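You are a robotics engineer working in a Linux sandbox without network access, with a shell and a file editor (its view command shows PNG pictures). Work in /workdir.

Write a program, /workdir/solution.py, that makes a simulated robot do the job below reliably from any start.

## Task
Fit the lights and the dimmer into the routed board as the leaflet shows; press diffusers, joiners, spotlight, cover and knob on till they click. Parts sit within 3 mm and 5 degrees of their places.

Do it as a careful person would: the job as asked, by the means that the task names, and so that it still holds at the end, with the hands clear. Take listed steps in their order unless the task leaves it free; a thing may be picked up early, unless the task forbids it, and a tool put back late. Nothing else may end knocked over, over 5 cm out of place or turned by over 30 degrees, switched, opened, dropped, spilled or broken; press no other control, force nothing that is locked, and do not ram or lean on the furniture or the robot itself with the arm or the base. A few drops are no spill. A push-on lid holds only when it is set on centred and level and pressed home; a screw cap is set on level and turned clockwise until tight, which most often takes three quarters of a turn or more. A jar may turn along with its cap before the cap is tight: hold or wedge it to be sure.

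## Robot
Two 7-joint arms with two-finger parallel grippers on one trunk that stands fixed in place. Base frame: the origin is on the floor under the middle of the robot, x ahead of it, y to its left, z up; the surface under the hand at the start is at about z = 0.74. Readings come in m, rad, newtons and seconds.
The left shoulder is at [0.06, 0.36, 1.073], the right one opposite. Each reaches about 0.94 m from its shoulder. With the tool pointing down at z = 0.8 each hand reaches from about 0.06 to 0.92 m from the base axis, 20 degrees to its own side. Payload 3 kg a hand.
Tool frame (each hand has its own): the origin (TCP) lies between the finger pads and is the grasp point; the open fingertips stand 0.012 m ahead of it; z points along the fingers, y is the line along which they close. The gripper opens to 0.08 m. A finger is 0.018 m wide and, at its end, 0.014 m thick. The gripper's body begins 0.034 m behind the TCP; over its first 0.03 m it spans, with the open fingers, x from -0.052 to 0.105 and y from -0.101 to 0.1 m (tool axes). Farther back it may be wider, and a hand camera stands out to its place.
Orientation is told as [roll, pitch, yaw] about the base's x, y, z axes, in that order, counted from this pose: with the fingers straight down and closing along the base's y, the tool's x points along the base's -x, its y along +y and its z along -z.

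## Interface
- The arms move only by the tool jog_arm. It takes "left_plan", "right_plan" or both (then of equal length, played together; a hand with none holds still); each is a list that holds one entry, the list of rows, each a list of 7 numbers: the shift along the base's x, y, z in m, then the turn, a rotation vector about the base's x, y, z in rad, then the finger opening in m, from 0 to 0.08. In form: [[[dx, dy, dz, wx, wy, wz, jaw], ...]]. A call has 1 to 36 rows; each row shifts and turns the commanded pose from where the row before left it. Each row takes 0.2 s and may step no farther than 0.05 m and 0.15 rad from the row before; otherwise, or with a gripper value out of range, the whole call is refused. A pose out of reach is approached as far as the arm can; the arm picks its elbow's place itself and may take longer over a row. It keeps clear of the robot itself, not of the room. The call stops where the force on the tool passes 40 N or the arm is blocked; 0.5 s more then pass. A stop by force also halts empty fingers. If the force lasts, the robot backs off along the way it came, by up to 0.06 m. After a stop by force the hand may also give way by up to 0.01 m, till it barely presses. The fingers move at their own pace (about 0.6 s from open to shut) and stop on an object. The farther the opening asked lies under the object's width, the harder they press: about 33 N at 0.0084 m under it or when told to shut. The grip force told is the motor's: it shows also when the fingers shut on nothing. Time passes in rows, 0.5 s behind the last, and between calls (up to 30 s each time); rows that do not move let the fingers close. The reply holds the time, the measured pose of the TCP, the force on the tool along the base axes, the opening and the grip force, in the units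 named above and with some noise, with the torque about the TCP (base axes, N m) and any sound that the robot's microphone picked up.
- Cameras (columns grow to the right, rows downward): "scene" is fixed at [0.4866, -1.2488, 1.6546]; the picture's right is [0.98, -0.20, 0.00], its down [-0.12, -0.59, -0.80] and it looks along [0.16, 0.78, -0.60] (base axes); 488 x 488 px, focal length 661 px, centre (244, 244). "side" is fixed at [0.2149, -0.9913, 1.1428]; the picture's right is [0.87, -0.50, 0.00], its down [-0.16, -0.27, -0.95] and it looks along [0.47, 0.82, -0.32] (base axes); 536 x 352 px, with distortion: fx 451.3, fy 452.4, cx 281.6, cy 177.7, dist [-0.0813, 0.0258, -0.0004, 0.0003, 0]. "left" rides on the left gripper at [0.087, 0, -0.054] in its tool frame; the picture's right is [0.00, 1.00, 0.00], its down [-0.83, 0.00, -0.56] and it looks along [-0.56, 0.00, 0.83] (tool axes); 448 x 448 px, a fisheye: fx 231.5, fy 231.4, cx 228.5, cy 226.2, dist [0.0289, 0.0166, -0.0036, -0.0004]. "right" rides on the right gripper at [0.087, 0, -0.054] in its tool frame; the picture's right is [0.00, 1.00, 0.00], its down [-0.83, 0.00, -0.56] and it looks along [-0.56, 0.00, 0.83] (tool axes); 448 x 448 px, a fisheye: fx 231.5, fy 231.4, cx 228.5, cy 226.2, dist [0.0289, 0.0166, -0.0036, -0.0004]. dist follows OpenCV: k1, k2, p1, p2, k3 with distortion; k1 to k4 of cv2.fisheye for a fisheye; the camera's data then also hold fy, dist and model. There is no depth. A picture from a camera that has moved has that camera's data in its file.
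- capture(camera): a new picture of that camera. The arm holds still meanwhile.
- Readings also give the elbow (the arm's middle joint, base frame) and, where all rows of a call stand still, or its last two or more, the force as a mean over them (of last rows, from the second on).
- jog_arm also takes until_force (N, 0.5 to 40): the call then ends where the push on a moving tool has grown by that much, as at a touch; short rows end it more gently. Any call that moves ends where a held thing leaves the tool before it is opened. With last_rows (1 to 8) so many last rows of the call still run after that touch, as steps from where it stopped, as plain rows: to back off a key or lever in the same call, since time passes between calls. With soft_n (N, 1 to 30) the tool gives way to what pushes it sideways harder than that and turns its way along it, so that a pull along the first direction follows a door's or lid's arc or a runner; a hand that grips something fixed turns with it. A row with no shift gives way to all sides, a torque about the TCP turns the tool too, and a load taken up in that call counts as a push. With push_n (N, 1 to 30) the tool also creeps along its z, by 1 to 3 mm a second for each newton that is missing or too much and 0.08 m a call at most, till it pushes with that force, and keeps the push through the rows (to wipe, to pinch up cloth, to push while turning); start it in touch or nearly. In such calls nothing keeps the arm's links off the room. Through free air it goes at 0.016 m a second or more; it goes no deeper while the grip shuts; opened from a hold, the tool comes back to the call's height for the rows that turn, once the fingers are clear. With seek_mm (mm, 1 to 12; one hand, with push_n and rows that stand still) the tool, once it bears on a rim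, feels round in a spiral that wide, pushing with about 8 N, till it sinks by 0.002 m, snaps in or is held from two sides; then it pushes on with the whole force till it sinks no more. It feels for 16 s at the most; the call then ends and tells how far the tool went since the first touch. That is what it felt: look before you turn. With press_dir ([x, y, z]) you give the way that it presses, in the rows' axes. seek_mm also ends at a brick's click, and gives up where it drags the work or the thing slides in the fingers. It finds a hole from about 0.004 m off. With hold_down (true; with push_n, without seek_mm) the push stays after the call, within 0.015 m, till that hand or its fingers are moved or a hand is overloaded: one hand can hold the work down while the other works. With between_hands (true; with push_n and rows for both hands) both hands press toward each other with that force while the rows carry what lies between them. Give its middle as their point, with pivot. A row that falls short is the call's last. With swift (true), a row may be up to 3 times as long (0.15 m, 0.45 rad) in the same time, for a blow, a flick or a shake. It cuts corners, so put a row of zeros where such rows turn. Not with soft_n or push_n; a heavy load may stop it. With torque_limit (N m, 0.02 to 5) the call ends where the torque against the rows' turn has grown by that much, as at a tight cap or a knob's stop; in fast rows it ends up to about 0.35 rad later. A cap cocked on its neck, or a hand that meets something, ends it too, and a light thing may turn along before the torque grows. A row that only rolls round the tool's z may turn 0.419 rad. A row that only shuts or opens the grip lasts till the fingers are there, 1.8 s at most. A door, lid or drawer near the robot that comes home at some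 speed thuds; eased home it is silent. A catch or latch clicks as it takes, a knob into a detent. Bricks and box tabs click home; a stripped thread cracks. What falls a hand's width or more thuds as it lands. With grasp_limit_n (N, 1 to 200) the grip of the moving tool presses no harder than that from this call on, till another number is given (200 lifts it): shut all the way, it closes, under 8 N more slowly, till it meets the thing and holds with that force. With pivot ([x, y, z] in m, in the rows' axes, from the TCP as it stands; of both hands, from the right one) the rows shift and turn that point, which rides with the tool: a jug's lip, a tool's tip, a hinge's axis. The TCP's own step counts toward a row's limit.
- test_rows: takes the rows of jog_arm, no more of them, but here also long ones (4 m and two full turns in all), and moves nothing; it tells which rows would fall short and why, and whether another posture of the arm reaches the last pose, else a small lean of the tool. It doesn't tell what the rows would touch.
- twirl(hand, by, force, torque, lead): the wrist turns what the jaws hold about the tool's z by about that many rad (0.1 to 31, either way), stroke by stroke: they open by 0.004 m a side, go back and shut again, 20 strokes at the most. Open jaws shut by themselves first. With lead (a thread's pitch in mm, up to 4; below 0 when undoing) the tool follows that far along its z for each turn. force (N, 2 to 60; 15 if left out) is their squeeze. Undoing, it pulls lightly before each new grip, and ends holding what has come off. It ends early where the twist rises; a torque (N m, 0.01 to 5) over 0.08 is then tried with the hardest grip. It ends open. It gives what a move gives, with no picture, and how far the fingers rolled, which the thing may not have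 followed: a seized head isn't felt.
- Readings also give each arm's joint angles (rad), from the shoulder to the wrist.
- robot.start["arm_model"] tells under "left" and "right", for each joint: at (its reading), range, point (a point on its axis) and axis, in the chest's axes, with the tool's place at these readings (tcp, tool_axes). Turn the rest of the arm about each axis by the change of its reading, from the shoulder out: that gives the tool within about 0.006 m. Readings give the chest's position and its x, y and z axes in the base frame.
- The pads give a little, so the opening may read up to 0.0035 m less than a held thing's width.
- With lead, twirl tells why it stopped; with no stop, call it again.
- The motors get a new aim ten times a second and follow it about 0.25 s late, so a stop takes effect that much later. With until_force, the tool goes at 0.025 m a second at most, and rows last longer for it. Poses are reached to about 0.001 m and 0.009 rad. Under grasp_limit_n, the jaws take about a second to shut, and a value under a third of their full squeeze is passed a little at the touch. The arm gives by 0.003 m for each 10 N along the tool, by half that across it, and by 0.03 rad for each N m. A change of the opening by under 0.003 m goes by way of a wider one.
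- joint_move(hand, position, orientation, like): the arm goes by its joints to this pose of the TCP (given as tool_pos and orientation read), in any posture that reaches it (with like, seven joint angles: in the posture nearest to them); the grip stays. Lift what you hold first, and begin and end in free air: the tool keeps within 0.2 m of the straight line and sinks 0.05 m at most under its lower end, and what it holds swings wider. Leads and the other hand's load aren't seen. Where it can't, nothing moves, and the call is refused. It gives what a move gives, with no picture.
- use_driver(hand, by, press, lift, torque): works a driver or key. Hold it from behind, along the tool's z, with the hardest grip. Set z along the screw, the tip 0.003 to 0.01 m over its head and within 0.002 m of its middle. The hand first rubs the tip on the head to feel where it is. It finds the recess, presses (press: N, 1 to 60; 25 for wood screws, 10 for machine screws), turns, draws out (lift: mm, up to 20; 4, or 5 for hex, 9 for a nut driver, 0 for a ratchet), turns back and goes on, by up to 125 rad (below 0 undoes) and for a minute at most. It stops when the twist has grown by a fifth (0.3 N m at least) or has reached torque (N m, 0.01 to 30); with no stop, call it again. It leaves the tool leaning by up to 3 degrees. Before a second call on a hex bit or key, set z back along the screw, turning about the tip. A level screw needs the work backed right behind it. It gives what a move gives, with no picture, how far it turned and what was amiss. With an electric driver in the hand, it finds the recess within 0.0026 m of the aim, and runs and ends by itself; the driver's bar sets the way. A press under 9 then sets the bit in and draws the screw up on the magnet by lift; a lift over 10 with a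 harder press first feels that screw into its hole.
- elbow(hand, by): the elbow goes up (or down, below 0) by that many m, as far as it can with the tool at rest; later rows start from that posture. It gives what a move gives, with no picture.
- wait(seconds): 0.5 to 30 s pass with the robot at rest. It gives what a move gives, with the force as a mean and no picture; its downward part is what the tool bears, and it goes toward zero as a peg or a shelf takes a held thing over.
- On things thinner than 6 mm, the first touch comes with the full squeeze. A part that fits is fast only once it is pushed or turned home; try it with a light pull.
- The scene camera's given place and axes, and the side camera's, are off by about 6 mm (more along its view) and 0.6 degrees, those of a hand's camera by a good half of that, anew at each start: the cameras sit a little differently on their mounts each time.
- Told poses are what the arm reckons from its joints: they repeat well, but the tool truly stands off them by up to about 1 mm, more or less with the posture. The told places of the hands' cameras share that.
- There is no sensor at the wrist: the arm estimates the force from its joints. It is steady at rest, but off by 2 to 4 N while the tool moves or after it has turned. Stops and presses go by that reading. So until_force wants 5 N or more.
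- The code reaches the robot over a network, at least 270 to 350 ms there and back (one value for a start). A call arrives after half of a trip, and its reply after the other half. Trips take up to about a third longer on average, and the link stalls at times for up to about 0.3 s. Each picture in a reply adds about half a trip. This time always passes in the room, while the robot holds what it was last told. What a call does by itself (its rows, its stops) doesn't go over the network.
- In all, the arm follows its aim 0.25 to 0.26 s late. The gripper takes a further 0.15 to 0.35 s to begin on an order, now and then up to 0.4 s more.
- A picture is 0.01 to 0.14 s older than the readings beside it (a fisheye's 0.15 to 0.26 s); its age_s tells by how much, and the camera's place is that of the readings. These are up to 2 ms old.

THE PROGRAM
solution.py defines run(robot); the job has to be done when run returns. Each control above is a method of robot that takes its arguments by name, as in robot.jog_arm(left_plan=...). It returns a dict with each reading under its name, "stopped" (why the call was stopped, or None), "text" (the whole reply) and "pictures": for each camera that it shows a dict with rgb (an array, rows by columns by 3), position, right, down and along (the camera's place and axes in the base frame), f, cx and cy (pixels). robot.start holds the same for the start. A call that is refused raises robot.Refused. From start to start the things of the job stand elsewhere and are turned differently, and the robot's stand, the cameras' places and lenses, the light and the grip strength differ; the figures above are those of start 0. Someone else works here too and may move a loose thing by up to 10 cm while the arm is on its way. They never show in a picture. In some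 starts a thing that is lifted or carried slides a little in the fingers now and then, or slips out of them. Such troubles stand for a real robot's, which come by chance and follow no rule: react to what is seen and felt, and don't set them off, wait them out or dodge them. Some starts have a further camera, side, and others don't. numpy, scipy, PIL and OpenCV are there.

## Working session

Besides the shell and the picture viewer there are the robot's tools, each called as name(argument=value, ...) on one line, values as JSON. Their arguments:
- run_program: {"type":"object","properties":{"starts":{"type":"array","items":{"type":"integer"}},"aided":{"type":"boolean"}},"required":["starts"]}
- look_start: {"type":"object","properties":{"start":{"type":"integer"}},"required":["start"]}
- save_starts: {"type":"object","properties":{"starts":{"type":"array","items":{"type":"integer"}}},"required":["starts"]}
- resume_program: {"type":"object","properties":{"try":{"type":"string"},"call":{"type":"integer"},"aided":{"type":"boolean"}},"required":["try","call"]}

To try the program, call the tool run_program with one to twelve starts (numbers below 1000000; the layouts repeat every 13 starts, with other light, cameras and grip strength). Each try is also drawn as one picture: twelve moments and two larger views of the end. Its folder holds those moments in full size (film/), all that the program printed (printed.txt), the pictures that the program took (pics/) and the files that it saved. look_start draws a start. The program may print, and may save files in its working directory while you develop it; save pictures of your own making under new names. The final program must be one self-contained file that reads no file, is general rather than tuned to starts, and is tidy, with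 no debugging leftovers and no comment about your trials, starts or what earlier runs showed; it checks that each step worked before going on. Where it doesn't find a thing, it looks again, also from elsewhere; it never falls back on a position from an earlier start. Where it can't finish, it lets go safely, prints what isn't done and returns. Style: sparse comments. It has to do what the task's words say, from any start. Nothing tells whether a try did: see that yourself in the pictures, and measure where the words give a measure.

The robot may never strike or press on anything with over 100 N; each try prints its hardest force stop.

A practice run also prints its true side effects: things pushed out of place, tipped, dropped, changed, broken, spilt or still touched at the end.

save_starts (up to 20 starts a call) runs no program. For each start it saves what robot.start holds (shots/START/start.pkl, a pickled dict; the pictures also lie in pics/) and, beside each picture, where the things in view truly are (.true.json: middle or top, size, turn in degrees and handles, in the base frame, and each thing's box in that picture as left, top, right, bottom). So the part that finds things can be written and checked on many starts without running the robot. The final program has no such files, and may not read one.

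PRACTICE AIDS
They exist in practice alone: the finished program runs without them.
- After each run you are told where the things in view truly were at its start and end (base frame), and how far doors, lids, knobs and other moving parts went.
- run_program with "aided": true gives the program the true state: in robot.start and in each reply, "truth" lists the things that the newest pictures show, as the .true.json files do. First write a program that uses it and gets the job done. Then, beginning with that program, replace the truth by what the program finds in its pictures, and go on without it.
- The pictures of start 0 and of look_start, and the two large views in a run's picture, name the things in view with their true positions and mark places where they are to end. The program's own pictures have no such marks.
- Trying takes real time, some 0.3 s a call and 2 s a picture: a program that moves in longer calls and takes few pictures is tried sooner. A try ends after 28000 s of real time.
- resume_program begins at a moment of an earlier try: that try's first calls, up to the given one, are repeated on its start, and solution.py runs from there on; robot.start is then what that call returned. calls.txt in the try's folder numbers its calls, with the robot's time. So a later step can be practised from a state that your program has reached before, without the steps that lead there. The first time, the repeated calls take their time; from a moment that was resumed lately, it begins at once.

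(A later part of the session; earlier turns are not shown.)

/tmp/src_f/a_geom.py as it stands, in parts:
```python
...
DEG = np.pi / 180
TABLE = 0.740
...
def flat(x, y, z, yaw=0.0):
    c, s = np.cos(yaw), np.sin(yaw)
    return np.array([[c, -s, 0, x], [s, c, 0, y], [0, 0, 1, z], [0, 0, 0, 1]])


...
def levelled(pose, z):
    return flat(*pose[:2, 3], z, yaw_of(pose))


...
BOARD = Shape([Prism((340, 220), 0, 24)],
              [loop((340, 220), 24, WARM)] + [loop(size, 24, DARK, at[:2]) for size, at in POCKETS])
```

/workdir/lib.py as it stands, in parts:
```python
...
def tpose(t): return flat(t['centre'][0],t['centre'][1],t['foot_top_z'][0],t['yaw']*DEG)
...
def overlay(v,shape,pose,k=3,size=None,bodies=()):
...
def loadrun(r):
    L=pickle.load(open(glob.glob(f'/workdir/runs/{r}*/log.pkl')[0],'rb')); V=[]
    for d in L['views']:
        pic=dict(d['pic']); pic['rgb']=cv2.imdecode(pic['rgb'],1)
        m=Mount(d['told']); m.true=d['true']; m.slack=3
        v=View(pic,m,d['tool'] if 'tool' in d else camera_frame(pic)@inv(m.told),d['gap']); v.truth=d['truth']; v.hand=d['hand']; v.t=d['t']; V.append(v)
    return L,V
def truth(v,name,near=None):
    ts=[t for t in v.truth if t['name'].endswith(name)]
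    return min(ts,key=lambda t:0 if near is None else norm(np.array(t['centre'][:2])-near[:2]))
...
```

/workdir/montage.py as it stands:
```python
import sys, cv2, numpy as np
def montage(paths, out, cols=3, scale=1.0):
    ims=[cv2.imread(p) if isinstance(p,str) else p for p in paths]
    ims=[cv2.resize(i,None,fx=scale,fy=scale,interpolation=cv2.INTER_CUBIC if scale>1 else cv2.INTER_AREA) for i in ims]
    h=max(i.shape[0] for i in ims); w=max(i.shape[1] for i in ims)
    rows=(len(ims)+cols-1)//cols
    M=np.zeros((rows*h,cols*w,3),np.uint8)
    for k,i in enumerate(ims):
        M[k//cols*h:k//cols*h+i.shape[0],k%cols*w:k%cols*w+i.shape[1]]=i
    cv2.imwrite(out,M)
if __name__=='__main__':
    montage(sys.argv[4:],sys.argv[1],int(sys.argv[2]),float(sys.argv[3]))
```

```bash
cd /workdir; awk '$1>710 && $1<935' runs/033_start67/log.txt | grep -v blob | cut -c1-170; echo; awk '$1>385 && $1<445' runs/033_start69/log.txt | cut -c1-170;  awk '$1>568 && $1<600' runs/033_start69/log.txt | cut -c1-170
```

```text
 710.6   v83 lying dimmer knob sup 0.71 ev 61 at [0.615, -0.129, 0.773] levels [0.764] truth d [-0.2  0.4  0.1] tilt 0/0
 710.6 == fit dimmer knob R c2.0 lean 20 (0.615 -0.129 h135)>(0.548 -0.105 h137) strain 0.00 0.00
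 716.0   v87 confirm dimmer knob q 0.65 seen 1.00 at [0.6147, -0.1291, 0.764] yaw -0.0 truth d [-0.3 -0.1  0. ] tilt 0/0
 721.1   v88 gripped dimmer knob q 0.61 seen 0.52 at [0.615, -0.1293, 0.7642] yaw -0.0 truth d [ 0.1 -0.3  0.2] tilt 0/0
 724.6   v89 hand same 0.82 [ 0.1 -0.  -0.  -0.  -0.2 -0. ] slid 0.89 [ 0.8 -0.1  0.5 -0.  -1.4 -0. ] truth d [ 0.5 -0.9  0.4] tilt 0/1
 724.6   v89 board board q 0.51 seen 0.13 at [0.6692, -0.0449, 0.7402] yaw 2.0 truth d [-1.8  0.1  0.2] tilt 0/0
 724.6   v89 board board q 0.51 seen 0.13 at [0.6691, -0.0448, 0.7401] yaw 2.1 truth d [-1.8  0.2  0.1] tilt 0/0
 726.7   v90 board board q 0.63 seen 0.15 at [0.6711, -0.0452, 0.7399] yaw 1.8 truth d [ 0.1 -0.2 -0.1] tilt 0/0
 731.3   v91 hand same 0.64 [ 0.  0.  0.  0. -0.  0.] slid 0.69 [-0.1  0.   0.4  0.   4.2  0. ] truth d [ 0.1 -0.   0.3] tilt 2/0
 739.2   v92 board board q 0.94 seen 0.29 at [0.6705, -0.0456, 0.74] yaw 1.7 truth d [-0.5 -0.6 -0. ] tilt 0/0
 769.5   v94 lying dimmer knob sup 0.68 ev 57 at [0.658, -0.207, 0.749] levels [0.74] truth d [-0.1 -0.2  0. ] tilt 0/0
 774.3   v98 board board q 0.93 seen 0.15 at [0.6709, -0.0453, 0.7401] yaw 1.6 truth d [-0.1 -0.4  0.1] tilt 0/0
 774.3   seat dimmer module q 0.00 [0. 0. 0. 0. 0. 0.] truth d [ 0.5 -0.9  0.1] tilt 0/0
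 774.3 == fit dimmer knob R c2.0 lean 20 (0.658 -0.207 h122)>(0.547 -0.104 h137) strain 0.00 0.00
 779.8   v99 confirm dimmer knob q 0.66 seen 1.00 at [0.6578, -0.2079, 0.74] yaw 1.9 truth d [-0.2 -0.9 -0. ] tilt 0/0
 784.5   v100 gripped dimmer knob q 0.61 seen 0.51 at [0.6579, -0.208, 0.74] yaw 1.9 truth d [ 0.9 -1.   0. ] tilt 0/0
 788.9   v101 hand same 0.84 [ 0.1 -0.  -0.  -0.  -0.2  0. ] slid 0.87 [ 0.5 -0.   0.3 -0.  -1.   0. ] truth d [ 0.2 -0.4  0.4] tilt 0/0
 788.9   v101 board board q 0.53 seen 0.14 at [0.6678, -0.045, 0.7401] yaw 2.1 truth d [-3.2 -0.   0.1] tilt 0/0
 788.9   v101 board board q 0.52 seen 0.14 at [0.6677, -0.045, 0.7401] yaw 2.0 truth d [-3.3 -0.   0.1] tilt 0/0
 791.0   v102 board board q 0.61 seen 0.15 at [0.6714, -0.0453, 0.7399] yaw 1.8 truth d [ 0.4 -0.3 -0.1] tilt 0/0
 798.1   v103 hand same 0.84 [ 0.1  0.   0.  -0.  -0.1 -0. ] slid 0.85 [ 0.4  0.   0.3 -0.  -0.6 -0. ] truth d [ 0.   0.9 -0.7] tilt 0/0
 807.9   v104 board board q 0.95 seen 0.28 at [0.6707, -0.0457, 0.74] yaw 1.7 truth d [-0.3 -0.7 -0. ] tilt 0/0
 839.8   v106 lying dimmer knob sup 0.67 ev 56 at [0.658, -0.208, 0.749] levels [0.74] truth d [ 0.5  0.2 -0. ] tilt 0/0
 844.7   v110 board board q 0.93 seen 0.18 at [0.6711, -0.0452, 0.7402] yaw 1.7 truth d [ 0.1 -0.2  0.2] tilt 0/0
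 844.7   seat dimmer module q 0.00 [0. 0. 0. 0. 0. 0.] truth d [ 0.8 -0.9  0.2] tilt 0/0
 844.7 == fit dimmer knob R c2.0 lean 20 (0.658 -0.208 h120)>(0.548 -0.104 h137) strain 0.00 0.00
 849.3   v111 confirm dimmer knob q 0.58 seen 1.00 at [0.6587, -0.2086, 0.7399] yaw 0.0 truth d [ 0.7 -0.6 -0.1] tilt 0/0
 854.6   v112 gripped dimmer knob q 0.57 seen 0.51 at [0.6587, -0.2086, 0.74] yaw 0.0 truth d [ 0.7 -0.7  0. ] tilt 0/0
 859.0   v113 hand same 0.46 [ 1.  -0.  -0.3  0.  -0.   0. ] slid 0.93 [ 1.2 -0.1 -2.6  0.  -3.6  0. ] truth d [ 0.8 -0.7  3.8] tilt 2/0
 859.0   v113 board board q 0.53 seen 0.14 at [0.6689, -0.0446, 0.7402] yaw 2.1 truth d [-2.   0.4  0.2] tilt 0/0
 859.0   v113 board board q 0.53 seen 0.14 at [0.6689, -0.0445, 0.7402] yaw 2.1 truth d [-2.   0.5  0.2] tilt 0/0
 861.1   v114 board board q 0.62 seen 0.15 at [0.671, -0.0451, 0.74] yaw 1.8 truth d [-0.  -0.1 -0. ] tilt 0/0
 867.6    [right] stopped in row 23 (right hand): the held thing left the tool; the commanded pose is now th ['stopped in row 23 (right hand): the held thing left the too
 867.6 LOST dimmer knob at [0.657, -0.206, 0.771] real
 867.6    lies [([0.663, -0.224, 0.749], 0)]
 874.7   v116 board board q 0.95 seen 0.30 at [0.671, -0.0456, 0.7401] yaw 1.7 truth d [ 0.  -0.6  0.1] tilt 0/0
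 905.6   v118 lying dimmer knob sup 0.68 ev 58 at [0.663, -0.224, 0.749] levels [0.74] truth d [-0.2 -0.3  0.1] tilt 0/0
 905.6 == fit dimmer knob R c2.1 lean 10 (0.663 -0.224 h-90)>(0.548 -0.104 h-73) strain 0.00 0.00
 911.8   v122 confirm dimmer knob q 0.81 seen 1.00 at [0.6627, -0.224, 0.7401] yaw -0.0 truth d [-0.3  0.   0.1] tilt 0/0
 916.4   v123 gripped dimmer knob q 0.66 seen 0.53 at [0.6629, -0.224, 0.7402] yaw -0.0 truth d [-0.2  0.   0.2] tilt 0/0
 920.8   v124 hand same 0.88 [-0.  -0.   0.1 -0.  -0.2 -0. ] slid 0.92 [ 0.5 -0.   0.4 -0.  -1.1 -0. ] truth d [ 0.1  0.  -0.1] tilt 0/0
 920.8   v124 board board q 0.81 seen 0.09 at [0.6705, -0.045, 0.7401] yaw 1.7 truth d [-0.5  0.1  0.1] tilt 0/0
 922.7     over off [ 0.4  0.1 20.6  0.1 -0.3 -0. ] Fz 0.0 [-0.8 -0.4 -0.8] gap 0.0270
 924.1     over off [-0.1  0.  17.  -0.2  0.1 -0. ] Fz 0.0 [ 0.4 -0.4 -0.1] gap 0.0270
 925.4     over off [ 0.1 -0.1 13.9 -0.2  0.1 -0. ] Fz 0.0 [-0.5 -0.5  0.1] gap 0.0270
 927.2     sink 0.0012 off [ 0.1  0.5 -0.2  0.5  0.   0. ] Fz 0.3 [0.3 0.1 0.4] gap 0.0270
 929.1    [right]  ['heard: snap'] [0.547, -0.104, 0.796] F [-1.2 -1.1  6.4]
 929.1     press off [ 0.  -0.2 -0.2  0.4  0.   0. ] Fz 6.3 [-1.2 -1.1  6.4] gap 0.0270

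 386.4    [left]  ['heard: snap'] [0.67, -0.153, 0.786] F [ 0.  -0.9  1.1]
 386.4     sink 0.0012 off [-1.   0.1 -0.3 -0.2 -0.1 -0.2] Fz 0.6 [ 0.  -0.9  1.1] gap 0.0172
 388.5 == fit medium diffuser L c2.1 lean 20 (0.674 0.321 h97)>(0.545 -0.086 h91) strain 0.00 0.00
 394.6   v54 confirm medium diffuser q 0.86 seen 1.00 at [0.6745, 0.3216, 0.7403] yaw 96.4 truth d [0.5 0.6 0.4] tilt 0/0
 399.3   v55 gripped medium diffuser q 0.82 seen 0.52 at [0.6745, 0.3223, 0.7401] yaw 96.4 truth d [0.5 1.3 0.2] tilt 0/0
 406.1   v56 hand same 0.82 [ 0.  0. -0. -0.  0. -0.] slid 0.82 [ 0.   0.  -0.3 -0.  -0.1 -0. ] truth d [0.6 0.7 0.3] tilt 0/0
 406.1   v56 board board q 0.84 seen 0.23 at [0.6699, -0.0837, 0.7397] yaw -179.1 truth d [-0.1 -0.7 -0.3] tilt 0/0
 408.0     over off [ 0.2 -0.7 12.6  0.1  0.1 -0.3] Fz 0.0 [-1.2 -1.4 -0.2] gap 0.0172
 409.3     over off [ 0.2  0.1  9.9  0.1 -0.   0.2] Fz 0.0 [ 0.1  0.2 -0.8] gap 0.0172
 410.6     over off [ 0.1 -0.2  7.5  0.1 -0.   0.2] Fz 0.0 [ 0.5 -0.7  0.3] gap 0.0172
 412.5     sink 0.0012 off [-0.8  0.3  2.4 -0.4  0.2 -0.4] Fz 5.8 [1.6 0.6 6.1] gap 0.0172
 417.2     sink 0.0022 off [ 1.3 -0.2 -0.1 -0.2  0.1 -0.5] Fz 2.5 [ 0.  -0.6  2.8] gap 0.0172
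 418.7     press off [ 0.5 -0.7  0.5 -0.2 -0.1 -0.5] Fz 7.3 [-1.2  0.6  7.6] gap 0.0172
 420.2     press off [ 0.2 -0.7  0.3 -0.3 -0.  -0.4] Fz 13.3 [-1.4  1.1 13.6] gap 0.0172
 421.7     press off [-0.5 -1.   0.2 -0.3 -0.  -0.3] Fz 19.2 [-3.3  2.2 19.5] gap 0.0172
 423.1     press off [-0.9 -1.1  0.1 -0.4 -0.  -0.4] Fz 23.3 [-2.9  2.4 23.6] gap 0.0172
 430.8     sink 0.0012 off [-0.5 -1.3  5.7 -0.4  0.1  0. ] Fz 11.9 [-1.4  1.9 14. ] gap 0.0000
 435.6     sink 0.0022 off [-1.1 -1.3  5.7 -0.4  0.2  0. ] Fz 11.5 [ 0.   0.8 13.6] gap 0.0000
 440.3     sink None off [-1.2 -1.4  5.7 -0.2 -0.1  0.2] Fz 11.1 [-1.3  2.9 13.2] gap 0.0000
 441.9     press off [-1.3 -1.3  2.8 -0.3  0.   0.2] Fz 8.7 [-0.4  0.2 10.8] gap 0.0000
 443.3     press off [-1.5 -1.3  2.6 -0.4  0.   0.1] Fz 15.2 [-2.   1.9 17.3] gap 0.0000
 444.8     press off [-2.1 -1.9  2.3 -0.3  0.1  0.2] Fz 21.6 [-3.9  3.8 23.7] gap 0.0000
 568.5   v69 lying medium diffuser sup 0.76 ev 145 at [0.643, 0.074, 0.747] levels [0.74] truth d [ 0.9 -0.1  0.7] tilt 0/0
 568.5 == fit medium diffuser L c2.3 lean 20 (0.643 0.074 h-180)>(0.545 -0.086 h91) strain 0.00 0.00
 579.2   v73 confirm medium diffuser q 0.71 seen 1.00 at [0.6426, 0.0743, 0.7405] yaw -179.5 truth d [0.6 0.3 0.6] tilt 0/0
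 584.2   v74 gripped medium diffuser q 0.87 seen 0.52 at [0.6429, 0.0742, 0.7406] yaw -179.4 truth d [0.9 0.3 0.7] tilt 0/1
 589.3   v75 hand same 0.80 [ 0.6 -0.  -0.1  0.   0.2 -0. ] slid 0.81 [ 0.6 -0.  -0.1 -0.   0.7 -0. ] truth d [ 0.9 -0.9  1.1] tilt 0/0
 589.3   v75 board board q 0.82 seen 0.23 at [0.6701, -0.084, 0.7396] yaw -179.0 truth d [ 0.1 -1.  -0.4] tilt 0/0
 591.2     over off [ 0.6 -0.2 13.5  0.1 -0.  -0.1] Fz 0.0 [-1.2 -0.7  0.4] gap 0.0172
 592.4     over off [ 0.4  0.1  9.3  0.1 -0.  -0.1] Fz 0.0 [ 0.8 -1.  -0.4] gap 0.0172
 593.7     over off [ 0.3  0.2  7.3  0.1 -0.  -0.1] Fz 0.0 [-0.3  0.5 -0.3] gap 0.0172
 595.8     sink 0.0012 off [ 0.5 -0.9  0.9 -0.2 -0.2  0.1] Fz 2.6 [-0.5  2.   2.3] gap 0.0172
 597.2    [left]  ['heard: snap'] [0.546, -0.087, 0.787] F [-2.5  4.6  7.8]
 597.2     press off [ 0.7 -0.6  1.4 -0.2 -0.3  0.1] Fz 8.1 [-2.5  4.6  7.8] gap 0.0172
```

```bash
cd /workdir; cat > a_.py <<'E'
from lib import *
L,V=loadrun('033_start67')
ims=[]
for k in (101,102):
    b=levelled(tpose(truth(V[k],'board')),TABLE); b=flat(0.6708,-0.0452,TABLE,1.7*DEG)
    ims.append(overlay(V[k],BOARD,b,2))
montage(ims,'v/a.png',2,1)
E
python a_.py; rm a_.py
```

```text
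(no output)
```

```bash
cd /workdir && ls && wc -l src/*.py && cat src/f_job.py
```

```text
ba.pkl
ba.py
build.py
crops.py
dev.py
ed.py
exp.py
exps
fing.py
hand.py
he.py
lay.py
lib.py
lib0.py
montage.py
pics
runs
sheet.py
shots
show.py
solution.py
src
src_v1
start0
sv.py
sv2.py
sv3.py
t1.py
t10.py
t11.py
t12.py
t13.py
t14.py
t15.py
t16.py
t17.py
t18.py
t19.py
t2.py
t3.py
t4.py
t5.py
t6.py
t7.py
t8.py
t9.py
v
   242 src/a_geom.py
   206 src/b_vision.py
   365 src/c_find.py
   588 src/d_plan.py
   108 src/e_arm.py
   618 src/f_job.py
    74 src/z_dev.py
     1 src/z_exp.py
  2202 total


# ---------------------------------------------------------------- the job

# x, distance to the arm's side of the board, z, heading (left arm) and lean
SURVEY = [(0.68, 0.33, 0.94, 180, 0), (0.73, 0.04, 0.92, 180, 0), (0.73, 0.06, 0.88, 90, 5),
          (0.72, 0.03, 0.90, 0, 20), (0.66, 0.28, 0.92, 0, 15), (0.80, 0.33, 0.92, 0, 25)]
OVERVIEW = Grid((0.45, -0.75), (1.1, 0.65), 0.002)
HOVER = 0.04


class Job:
    def __init__(self, robot):
        self.robot = robot
        self.arms = [Arm(robot, "left"), Arm(robot, "right")]
        self.scene = Scene([arm.reach for arm in self.arms])
        self.open = np.ones(OVERVIEW.size, np.float32)
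        self.board_home = None

    # moving about

    def fly(self, arm, goal, jaw=None, part=None, hold=None):
        """Takes the hand, and the part that it holds, over everything to the goal."""
        load = apply(hold, part.shape.skin) if part else None
        terrain = self.scene.terrain([part])
        return arm.arrive(route(arm.reach, arm.aim, arm.joints[6], goal, terrain, max(arm.gap, jaw or 0), load), jaw)

    def park(self, arm):
        if not self.fly(arm, arm.parking):
            arm.unwind()
        arm.parked = True

    def travel(self, arm, goal, jaw=None, part=None, hold=None):
        """Flies to the goal with the other arm out of the way; if stopped, once more from higher up."""
        for other in self.arms:
            if other is not arm and not other.parked:
                self.park(other)
        if self.fly(arm, goal, jaw, part, hold):
            return True
        arm.arrive([arm.raised(0.06)])
        if not part:
            self.park(arm)
            arm.unwind()
        return self.fly(arm, goal, jaw, part, hold)

    # looking

    def survey(self, views):
        """Finds the board, calibrates both hand cameras on it and maps the table."""
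        scene, board = self.scene, find_board(views) if views else None
        for arm, y in zip(self.arms * 2, (0.02, -0.05, 0.2, -0.25)):
            if board is None:
                self.travel(arm, tool_at((0.72, y, 0.94), np.pi, 0))
                board = find_board([arm.look()])
        if board is None:
            return False
        views = []
        for arm in self.arms:
            own = []
            for x, aside, z, heading, lean in SURVEY:
                self.travel(arm, tool_at((x, board[1, 3] + aside * arm.side, z), heading * DEG * arm.side, lean * DEG))
                own.append(arm.look())
            board = calibrate(arm.mount, own, board)
            if board is None:
                return False
            views += own
        scene.board = levelled(board, TABLE)
        self.map_table(views)
        return True

    def map_table(self, views):
        scene, board = self.scene, self.scene.board
        maps, cells = colour_maps(views, OVERVIEW, board), OVERVIEW.index(MAP.points())
        red = cv2.morphologyEx((maps["red"] > 0.5).astype(np.uint8), cv2.MORPH_OPEN, disc(0.012, OVERVIEW))
        rig = np.maximum.accumulate(red[:, ::-1], 1)[:, ::-1] * (OVERVIEW.points()[..., 1] < board[1, 3] - 0.3)
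        scene.fixed[np.roll(rig, round(0.03 / OVERVIEW.cell), 1)[cells] > 0] = TABLE + 0.014
        scene.fixed[cv2.dilate(rig.astype(np.uint8), disc(0.008, OVERVIEW))[cells] > 0] = TABLE + 0.13
        leaflet = find_leaflet(maps, OVERVIEW, board)
        scene.add_leaflet(flat(board[0, 3] + 0.16, board[1, 3], TABLE) if leaflet is None else leaflet)
        table = table_top(maps, OVERVIEW, board)
        scene.table = table[cells]
        self.open = cv2.dilate(table.astype(np.uint8), disc(0.02, OVERVIEW))
        self.open *= (scene.fixed < TABLE + 0.001)[MAP.index(OVERVIEW.points())]
        maps["open"] *= self.open * ~OVERVIEW.footprint(apply(board, BOARD.hull), 0.004)
        find_parts(scene.parts, views, maps, OVERVIEW, board)

    def confirm(self, part, view, noise=0.0):
        """Corrects a loose part's place if it is off by more than the noise, or forgets it if it isn't there."""
        views = [view.without(self.scene.bodies([part]))]
        fit = fit_shape(part.shape, part.pose, views, standing(part.shape, 3), np.eye(4))
        quality = min(fit.support * likeness(part, fit.pose, views), 1.2 * fit.ends)
        log_fit("confirm", part, fit, quality)  # DEV
        if fit.seen > 0.6 and quality < (0.3 if part.shape.round else 0.42) * 0.7 ** part.doubts:
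            part.doubts += 1
            part.forget()
        elif (fit.seen > 0.6 and not noise or quality > 0.55) and abs(apply(fit.pose, part.shape.hull) - part.hull).max() > noise:
            spin = rotvec(fit.pose[:3, :3] @ part.pose[:3, :3].T)[2]
            part.pose = frame(np.r_[fit.pose[:2, 3], part.pose[2, 3]], turn(spin * UP) @ part.pose[:3, :3])

    def confirm_around(self, body, view, without=()):
        """Confirms the loose parts near a body that the view shows from above; False if one of them is gone."""
        near = [part for part in self.scene.known(without) if not part.seated and distance(part.hull, body) < 0.1
                and unit(view.camera[:3, 3] - part.centre)[2] > 0.55]
        for part in near:
            self.confirm(part, view, 0.003)
        return all(part.pose is not None for part in near)

    def undisturbed(self, body, move):
        """Whether the parts round the place that a move is to fill are still where they were."""
        there = apply(move.end @ inv(move.start), body)
        return self.confirm_around(there, self.look_at(there.mean(0), 0.26, arms=[self.arms[move.arm]]), [move.part])

    def vantage(self, point, away, side, arms):
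        """The easiest arm and tool pose from which a hand camera sees the point from about that side."""
        heading, lean, angle = corners(np.arange(0, 360, 15), np.arange(-20, 41, 10), (19, 32, 45)).T * DEG
        tools = tool_at(point, heading, lean)
        sight = tools[:, :3, 2] * np.cos(angle)[:, None] - tools[:, :3, 0] * np.sin(angle)[:, None]
        tools[:, :3, 3] -= sight * away + tools[:, :3, :3] @ arms[0].mount.told[:3, 3]
        rise = (sink(tools, np.r_[BODY, finger_points(0.08)], self.scene.terrain().wide) + 0.012).clip(0)
        tools[:, 2, 3] += rise
        strain = np.array([arm.reach.strain(tools) for arm in arms])
        effort = np.array([0.5 * arm.parked + 0.1 * abs(arm.reach.posture(tools)[2] - arm.joints[6]) for arm in arms])
        costs = 3 * strain ** 4 + 10 * (strain > 1) + effort + 20 * sight @ unit(side) + 300 * rise + 2 * angle
        arm, best = np.unravel_index(costs.argmin(), costs.shape)
        return arms[arm], tools[best]

    def look_at(self, point, away=0.22, side=UP, arms=None):
        arm, tool = self.vantage(point, away, side, arms or self.arms)
        self.travel(arm, tool, 0.08)
        return arm.look()

    def masked(self, part, views):
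        """The views with the known parts blanked that could be taken for this one, unless it may lie on them."""
        alike = [other for other in self.scene.known() if {*other.colours} & {*part.colours}]
        if part.base in alike and part.base.seated and likeness(part.base, part.base.pose, views) < 0.8:
            alike.remove(part.base)
        return [view.without([other.hull for other in alike]) for view in views]

    def identify(self, part, place, views):
        """The lost part, this one or one like it, that the views show at a place, and its fit."""
        scene, views = self.scene, self.masked(part, views)
        lost = [other for other in scene.parts if other.pose is None]
        ground = scene.terrain(lost).height[MAP.footprint(apply(place, part.shape.hull), 0.005)]
        heights, counts = np.unique(np.where(ground < TABLE + 0.06, ground, TABLE).round(3), return_counts=True)
        seat = (scene.board @ part.seat)[:3, 3]
        levels = [*heights[np.argsort(-counts)[:3]]] + [seat[2]] * int(norm(seat[:2] - place[:2, 3]) < 0.02)
        fits = {other: lying(other.shape, place, views, levels) for other in lost
                if other is part or other.colours == part.colours and other.shape is not part.shape}
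        found, fit = max(fits.items(), key=lambda item: item[1].evidence)
        log_lying(found, fit, place, views, levels)  # DEV
        return found if fit.evidence > 0 and right_hue(found, fit.pose, views) else None, fit

    def inspect(self, part, place):
        """Looks at a place from all sides, and gives a pose to the lost part that lies there."""
        end, slope = (0.4 * part.shape.length, 0.8) if part.shape.slim else (0, 1.4)
        arm = self.vantage(place[:3, 3], 0.15, UP, self.arms)[0]
        views = [self.look_at(apply(place, [end * x, 0, 0]), 0.15, place[:3, :3] @ [x, y, slope], [arm])
                 for x, y in ((0, 1), (1, 0), (0, -1), (-1, 0))]
        found, fit = self.identify(part, place, views)
        if found and fit.support > 0.4 and not self.scene.buried(apply(fit.pose, found.shape.core)):
            found.pose = fit.pose

    def leads(self, part, view, tried):
        """The places in a view where the lost part may lie, as (promise, place)."""
        board = self.scene.board
        maps = colour_maps(self.masked(part, [view]), OVERVIEW, board)
        maps["open"] *= self.open * ~tried * (maps["seen"] > 0.1)
        last = [] if part.last is None else [(*part.last[:2, 3], yaw_of(part.last))]
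        for x, y, yaw in last + [blob[1:] for blob in blobs(part, maps, OVERVIEW)]:
            found, fit = self.identify(part, flat(x, y, rest_height(board, (x, y, 0)) + 0.01, yaw), [view])
            if found:
                place = flat(*apply(fit.pose, found.shape.middle), yaw_of(fit.pose) if part.shape.slim else yaw)
                expected = any(norm(place[:2, 3] - spot[:2]) < 0.03 for spot in last)
                yield fit.evidence * fit.support * (1 + 2 * expected), place

    def follow_up(self, part, leads, tried, least, count):
        """Inspects the best leads that haven't been tried; True once the part is found."""
        places = (place for promise, place in sorted(leads, key=lambda lead: -lead[0])
                  if promise > least and not tried[OVERVIEW.index(place[:3, 3])])
        for place in itertools.islice(places, count):
            self.inspect(part, place)
            if part.pose is not None:
                return True
            tried[OVERVIEW.footprint(apply(place, part.shape.hull))] = True
        return False

    def search(self, part):
        """Looks for a part, first where it was last, then all over the table; aslant, since flat tops glare."""
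        leads, tried = [], np.zeros(OVERVIEW.size, bool)
        points = corners((0.64, 0.82), self.scene.board[1, 3] + np.array([-0.42, -0.26, 0, 0.22, 0.38]), (TABLE,))
        last = points[8 if part.shape.slim else 1] if part.last is None else part.last[:3, 3]
        for point in [last, *sorted(points + RANDOM.normal(0, 0.015, points.shape), key=lambda point: norm(point - last))]:
            view = self.look_at(np.r_[point[:2], TABLE], side=RANDOM.normal([-0.35, 0, 1], 0.2 * part.searches))
            self.confirm_around(grown(point[None], 0.03), view)
            leads += self.leads(part, view, tried)
            if self.follow_up(part, leads, tried, 11, 2):
                return
        self.follow_up(part, leads, tried, 0, 4)
        part.searches += 1

    def find_lost(self):
        if any(part.pose is None and not part.searches for part in self.scene.parts):
            self.check_board()
        for _, part in itertools.product(range(SEARCHES + 1), self.scene.parts):
            if part.pose is None and part.searches < SEARCHES:
                self.search(part)

    def board_in(self, view):
        """The board as this view shows it, with the small errors of the arm's reckoning in it."""
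        scene = self.scene
        for doubt, search in ((1.5, (6,)), (6, (24, 10, 4))):
            fit = fit_shape(BOARD, scene.board, [view.without(scene.bodies())],
                            (doubt, doubt, 0.6, 0.25, 0.25, 0.4 * doubt), search=search)
            log_fit("board", None, fit, fit.support)  # DEV
            if fit.support > 0.55:
                scene.move_board(levelled(fit.pose, TABLE))
                return fit.pose
        return None

    def follow_board(self, view):
        """Finds the board again, also if it has been shifted far."""
        scene, before = self.scene, self.scene.board
        if self.board_in(view) is not None:
            return True
        for guess in guess_board([view]):
            scene.move_board(guess)
            if norm(guess[:2, 3] - before[:2, 3]) < 0.15 and self.board_in(view) is not None:
                return True
            scene.move_board(before)
        return False

    def check_board(self):
        return any(self.follow_board(self.look_at(self.scene.board[:3, 3], away, (0, aside, 1)))
                   for away, aside in ((0.26, 0), (0.3, 0.3), (0.3, -0.3)))

    # picking up and putting down

    def approach(self, arm, move):
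        """Goes over the part and has a close look; gives the move's start pose for where the part truly is."""
        part, before = move.part, move.part.pose
        if not self.travel(arm, shifted(move.start, UP * HOVER), move.width + 0.02):
            return None
        view = arm.look()
        self.confirm_around(part.hull, view, [part])
        self.confirm(part, view)
        if part.pose is None or norm(part.pose[:3, 3] - before[:3, 3]) > 0.008:
            return None
        return part.pose @ inv(before) @ move.start

    def pick(self, arm, move):
        """Grips the part and gives its pose in the tool frame."""
        part, tool = move.part, self.approach(arm, move)
        room = -1 if tool is None else self.scene.terrain([part]).room(tool[None], move.width)[0]
        if room < ROOMS[1]:
            return None
        opening = min(move.width + 2 * max(room - 0.0015, 0.0015), 0.08)
        hold, doubt = inv(tool) @ part.pose, 1 if upright(part.pose) else 3
        part.forget()
        arm.follow([shifted(tool, UP * 0.025), tool], opening, speed=0.025, until_force=10)
        if arm.near(tool, 0.003, 3 * DEG) and arm.close_on(move.width):
            part.pushed = False
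            return self.as_gripped(arm, part, inv(arm.tool) @ tool @ hold, doubt)
        self.release(arm, opening)
        return None

    def as_gripped(self, arm, part, hold, doubt):
        """Measures a fresh hold, starting from the pose into which the pads have pushed the part."""
< truncated lines 325-361 >
...  """Puts a held part down upright; the other hand takes it over where one hand can't turn it that far."""
        rest = stance(part.shape, arm.tool, hold, arm.held)
        if rest is None:
            arm, hold = self.hand_over(arm, part, hold)
            rest = stance(part.shape, arm.tool, hold, arm.held)
        if rest is None:
            rest = part.shape.resting((waiting_pose(arm.tool) @ hold)[:3, :3])
        place, gap = self.scene.resting_place(part, arm.reach, rest, hold, arm.held, arm.tool[:3, 3])
        self.set_down(arm, part, hold, place, gap)
        part.forget()

    def hand_over(self, giver, part, hold):
        """Gives the arm that holds the part afterwards, and its hold."""
        cost, take = best_take(part, hold, giver.held)
        if not np.isfinite(cost):
            return giver, hold
        taker, between = self.arms[giver.side > 0], hold @ take
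        tools = meeting(self.scene.reaches, between if giver.side > 0 else inv(between))
        given, taken = tools[::giver.side]
        opening, width = part.shape.width + 0.008, giver.held
        ready = self.travel(giver, waiting_pose(given), None, part, hold) and giver.arrive([backed(given, 0.16), given])
        if ready:
            taken = giver.tool @ between
            ready = (self.fly(taker, waiting_pose(taken), opening) and taker.arrive([backed(taken, 0.16), backed(taken, 0.04)]))
            log_meeting(giver, taker, part, hold)  # DEV
            ready = ready and taker.arrive([taken], speed=0.025, until_force=10) and taker.close_on(part.shape.width)
        keeper, other = (taker, giver) if ready else (giver, taker)
        if not other.parked:
            other.open(width + 0.008 if ready else opening)
            other.arrive([backed(other.tool, 0.04)], speed=0.05)
            self.withdraw(other, 0.12)
            self.park(other)
        self.withdraw(keeper, 0.04)
        return keeper, self.as_gripped(taker, part, inv(take), 2) if ready else hold

    def withdraw(self, arm, by):
        tool = backed(arm.tool, by)
        arm.arrive([tool, frame(tool[:3, 3], waiting_pose(tool)[:3, :3])])

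    # fitting

    def line_up(self, arm, part, hold):
        """Brings the held part just over its seat; gives the hold and the tool pose at which it is home."""
        for _ in range(4):
            view = arm.look()
            seen = self.in_hand(part, hold, view)
            hold = hold if seen is None else seen
            board = self.board_in(view.without([apply(view.tool @ hold, solid.hull) for solid in part.shape.solids]))
            if seen is None or board is None:
                return hold, None
            home = aligned(part.shape, hold, arm.tool, board @ part.seat)
            if sink(shifted(home, UP * part.let_go), finger_points(arm.gap), self.scene.terrain([part]).height) > 0.001:
                return hold, None
            if arm.near(shifted(home, UP * (arm.tool - home)[2, 3]), 0.004, 2 * DEG):
                break
            arm.nudge(shifted(home, UP * (part.depth + 0.012)))
        for height in (0.008, 0.005, 0.002):
            if not arm.nudge(shifted(home, UP * (part.depth + height)), until_force=10):
                return hold, None
            log_step("over", arm, home, arm.force[2])  # DEV
        return hold, home

    def sink_to(self, arm, part, goal, slack):
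        """Bears down lightly toward the goal, and feels round if the tool stays above it."""
        free = arm.force[2]  # DEV
        arm.nudge(goal, speed=0.015, rest=2)
        for radius in (0.0012, 0.0022, None):
            log_step("sink %s" % radius, arm, goal, free)  # DEV
            if arm.tool[2, 3] - goal[2, 3] < slack or arm.clicked:
                return True
            if radius:
                arm.wiggle(radius, 0.3 * radius / part.shape.length * (not part.shape.round))
        return False

    def press(self, arm, home, free):
        """Presses harder step by step until it clicks."""
        for below in np.arange(0.002, 0.022, 0.003):
            if arm.clicked or arm.force[2] - free > 22 or not arm.follow([shifted(home, -UP * below)], speed=0.02, rest=2):
                break
            log_step("press", arm, home, free)  # DEV

    def insert(self, arm, part, hold, move):
        arrived = self.travel(arm, shifted(move.end, UP * (part.depth - part.let_go + 0.012)), None, part, hold)
        for _ in range(2 * arrived):
            hold, home = self.line_up(arm, part, hold)
            if home is None:
                break
            free, arm.sounds = arm.force[2], ""
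            if self.sink_to(arm, part, shifted(home, UP * (part.depth - 0.004)), 0.001):
                if part.clicks:
                    self.press(arm, home, free)
                else:
                    arm.follow([shifted(home, UP * part.let_go)], speed=0.015)
                self.release(arm, move.opening)
                return self.settle(arm, part)
            arm.follow([arm.raised(0.012)], speed=0.04)
        for _ in range(3):
            arm.arrive([arm.raised(HOVER)])
            if self.follow_board(arm.look().without([apply(arm.tool @ hold, part.shape.hull)])):
                break
        self.stand_up(arm, part, hold)
        self.check_seat(part)

    def settle(self, arm, part):
        """Makes sure of a part that has been let go at its seat."""
        part.pose = self.scene.board @ part.seat
        part.seated = arm.clicked or self.touch(arm, part)
        if not part.seated:
            part.forget()
            self.check_seat(part)
        elif not part.clicks:
            self.measure_seat(part, arm.look())

    def check_seat(self, part):
        """After a miss: where the part is, and whether the one that it goes on is still in its place."""
        self.find_lost()
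        if part.base and part.base.seated:
            fit = self.measure_seat(part.base, self.look_at(part.base.centre, 0.17))
            if fit.seen > 0.6 and fit.support < 0.3:
                part.base.forget()

    def touch(self, arm, part):
        """Feels with shut fingertips whether the part is down in its seat, and helps it home."""
        part.pushed = True
        heading, lean = heading_of(arm.tool), np.arccos(-arm.tool[2, 2].clip(-1, 1))
        tool = fingertips_on(apply(part.pose, UP * part.shape.hull[:, 2].max()), heading, lean)
        down = arm.follow([shifted(tool, UP * 0.025), shifted(tool, UP * 0.012)], 0, speed=0.025, rest=1, until_force=10)
        free = arm.force[2]
        if down:
            down = self.sink_to(arm, part, shifted(tool, -UP * 0.003), 0.0047) and arm.tool[2, 3] > tool[2, 3] - 0.0018
        if part.clicks and arm.tool[2, 3] - tool[2, 3] < 0.007:
            self.press(arm, tool, free)
            down = arm.clicked or abs(arm.tool[2, 3] - tool[2, 3]) < 0.001
        arm.follow([arm.raised(0.015), arm.raised(HOVER)], speed=0.06)
        arm.open(0.06)
        return down

    def measure_seat(self, base, view):
        """Moves the seats of the parts that go on a fitted one to where it lies in its pocket."""
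        board = self.board_in(view)
        if board is None:
            return Fit(base.pose)
        fit = fit_shape(base.shape, board @ base.seat, [view.without(self.scene.bodies([base]))],
                        (0.6, 0.6, 0.3, 0.1, 0.1, 0.6), search=(5,))
        log_seat(base, fit, board)  # DEV
        for part in self.scene.parts:
            if part.base is base and fit.support > 0.5:
                part.seat = levelled(inv(board) @ fit.pose, part.seat[2, 3])
        return fit

    def push(self, arm, move):
        arm.sounds = ""
        if self.travel(arm, shifted(move.start, UP * HOVER), 0.06) and self.follow_board(arm.look()):
            self.settle(arm, move.part)

    def drag(self, arm, move):
        part, tool = move.part, self.approach(arm, move)
        if tool is None:
            return
        arm.follow([shifted(tool, UP * 0.008)], move.end_gap, rest=4)
        free, shift = arm.force[2], (move.end - move.start)[:3, 3]
        for below in np.arange(0.003, 0.016, 0.002):
            arm.follow([shifted(tool, -UP * below)], speed=0.02, rest=2)
            log_step("drag", arm, tool, free)  # DEV
            if arm.force[2] - free > 6:
                break
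        start = arm.tool
        arm.follow([shifted(arm.aim, shift)], speed=0.025, rest=2)
        log_step("dragged", arm, shifted(tool, shift), free)  # DEV
        part.pose = shifted(part.pose, (arm.tool - start)[:3, 3] * [1, 1, 0])
        part.forget()
        arm.follow([arm.raised(HOVER)], speed=0.06)

    def carry(self, arm, move):
        part, start = move.part, move.part.pose
        if move.kind == "set down" and not self.undisturbed(part.hull, move):
            return
        try:
            hold = self.pick(arm, move)
            if hold is None:
                return
            if move.kind == "fit":
                self.insert(arm, part, hold, move)
            elif move.kind == "stand up":
                self.stand_up(arm, part, hold)
            elif self.set_down(arm, part, hold, move.end @ inv(move.start) @ start, move.opening):
                self.confirm(part, arm.look())
            else:
                part.forget()
        except Slipped as slip:
            arm = slip.args[0]
            log_lost(arm, part)  # DEV
            part.last, part.pose = flat(*arm.tool[:3, 3], heading_of(arm.tool)), None
            for each in self.arms:
                if each.tool[2, 2] > -0.7:
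                    self.withdraw(each, 0.12)
            arm.arrive([arm.raised(HOVER)])

    # the board

    def pull(self, arm, move):
        scene, before = self.scene, self.scene.board
        if not (self.undisturbed(apply(before, BOARD.hull), move)
                and self.travel(arm, shifted(move.start, UP * HOVER), move.width + 0.006)):
            return
        if not (self.follow_board(arm.look()) or self.check_board()) or scene.board_off(before) > 0.008:
            return
        tool = scene.board @ inv(before) @ move.start
        if arm.near(shifted(tool, UP * HOVER), 0.01, 5 * DEG) and arm.follow([shifted(tool, UP * 0.02), tool],
                                                                             speed=0.025, until_force=10):
            arm.open(0)
            print("rim gap", arm.gap, move.width)  # DEV
            if abs(arm.gap - move.width) < 0.008:
                start = arm.tool
                self.board_home = scene.board if self.board_home is None else self.board_home
                arm.follow([move.end], speed=0.05, rest=1)
                log_step("pulled", arm, move.end, 0)  # DEV
                scene.move_board(levelled(arm.tool @ inv(start) @ scene.board, TABLE))
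        self.release(arm, move.width + 0.005)
        if not self.follow_board(arm.look()):
            self.check_board()

    def bring_board(self):
        """Gets the board to where all its places are within reach."""
        scene = self.scene
        goal = scene.work_place()
        print("board", scene.board[:2, 3], "to", goal[:2, 3])  # DEV
        for _ in range(16):
            if abs(goal[1, 3] - scene.board[1, 3]) > 0.015 or abs(wrap(yaw_of(goal) - yaw_of(scene.board))) > 5 * DEG:
                goal = scene.work_place()
            if scene.board_off(goal) < 0.01 or not self.perform(scene.toward(goal)):
                return

    def push_board(self, goal):
        """Pushes the board away with both fingertips on its near edge."""
        scene = self.scene
        yaw = wrap(yaw_of(scene.board), np.pi / 2)
        ahead, shift = flat(0, 0, 0, yaw)[:3, 0], goal[:3, 3] - scene.board[:3, 3]
        edge = ((apply(scene.board, BOARD.hull) - scene.board[:3, 3]) @ ahead).min()
        tool = tool_at(scene.board[:3, 3] + ahead * (edge - 0.011) + UP * 0.02, yaw + np.pi, 0)
        arm = min(self.arms, key=lambda arm: arm.reach.strain(shifted(tool, shift)) + 0.01 * arm.parked)
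        behind = shifted(tool, -ahead * 0.008)
        if self.travel(arm, shifted(behind, UP * HOVER), 0.08) and arm.follow([behind], speed=0.025, until_force=10):
            start = arm.tool
            arm.follow([tool, shifted(tool, shift)], speed=0.04, until_force=20)
            log_step("pushed", arm, shifted(tool, shift), 0)  # DEV
            scene.move_board(shifted(scene.board, (arm.tool - start)[:3, 3] * [1, 1, 0] - ahead * 0.01))
            arm.follow([shifted(arm.aim, -ahead * 0.008)])
        arm.follow([arm.raised(HOVER + 0.02)])

    def return_board(self):
        scene, home = self.scene, self.board_home
        for _ in range(3):
            if home is None or not self.check_board() or home[0, 3] - scene.board[0, 3] < 0.015 or scene.in_the_way(home):
                return
            self.push_board(home)

    # the whole job

    def perform(self, move):
        """False if there is no such move."""
        if move.possible:
            log_move(self, move)  # DEV
            if move.part:
                move.part.moves += 1
            action = {"drag": self.drag, "push": self.push, "pull": self.pull}.get(move.kind, self.carry)
            action(self.arms[move.arm], move)
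            self.find_lost()
        return move.possible

    def fit(self, part):
        """Works on a part till it is seated. Where no move is left, it looks at the part and the board once more."""
        stuck = False
        for _ in range(24):
            if part.base and not part.base.seated and part.base.moves < 24:
                self.fit(part.base)
            if part.seated or part.pose is None or part.base and not part.base.seated:
                return
            if not self.perform(self.scene.next_move(part)):
                if stuck:
                    return
                stuck = True
                part.forget()
                self.find_lost()
                self.bring_board()

    def work(self):
        pictures = self.robot.start["pictures"]
        if self.survey([View(pictures[arm.name], arm.mount, arm.tool, arm.gap) for arm in self.arms]) or self.survey([]):
            log_survey(self)  # DEV
            self.find_lost()
            self.bring_board()
            for part in self.scene.parts:
                self.fit(part)
            self.return_board()

    def leave(self):
        """Puts down what is still held, clears the hands and tells what isn't done."""
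        for arm in self.arms:
            with contextlib.suppress(Slipped, self.robot.Refused):
                if arm.held:
                    arm.follow([arm.raised(TABLE + 0.012 - arm.tool[2, 3])], until_force=8)
                    self.release(arm, arm.held + 0.012)
                self.park(arm)
        undone = [part.name for part in self.scene.parts if not part.seated]
        print("not fitted: " + ", ".join(undone) if undone else "all parts fitted")


def run(robot):
    job = Job(robot)
    try:
        job.work()
    except Exception as error:
        print("stopped:", repr(error))
    job.leave()
```

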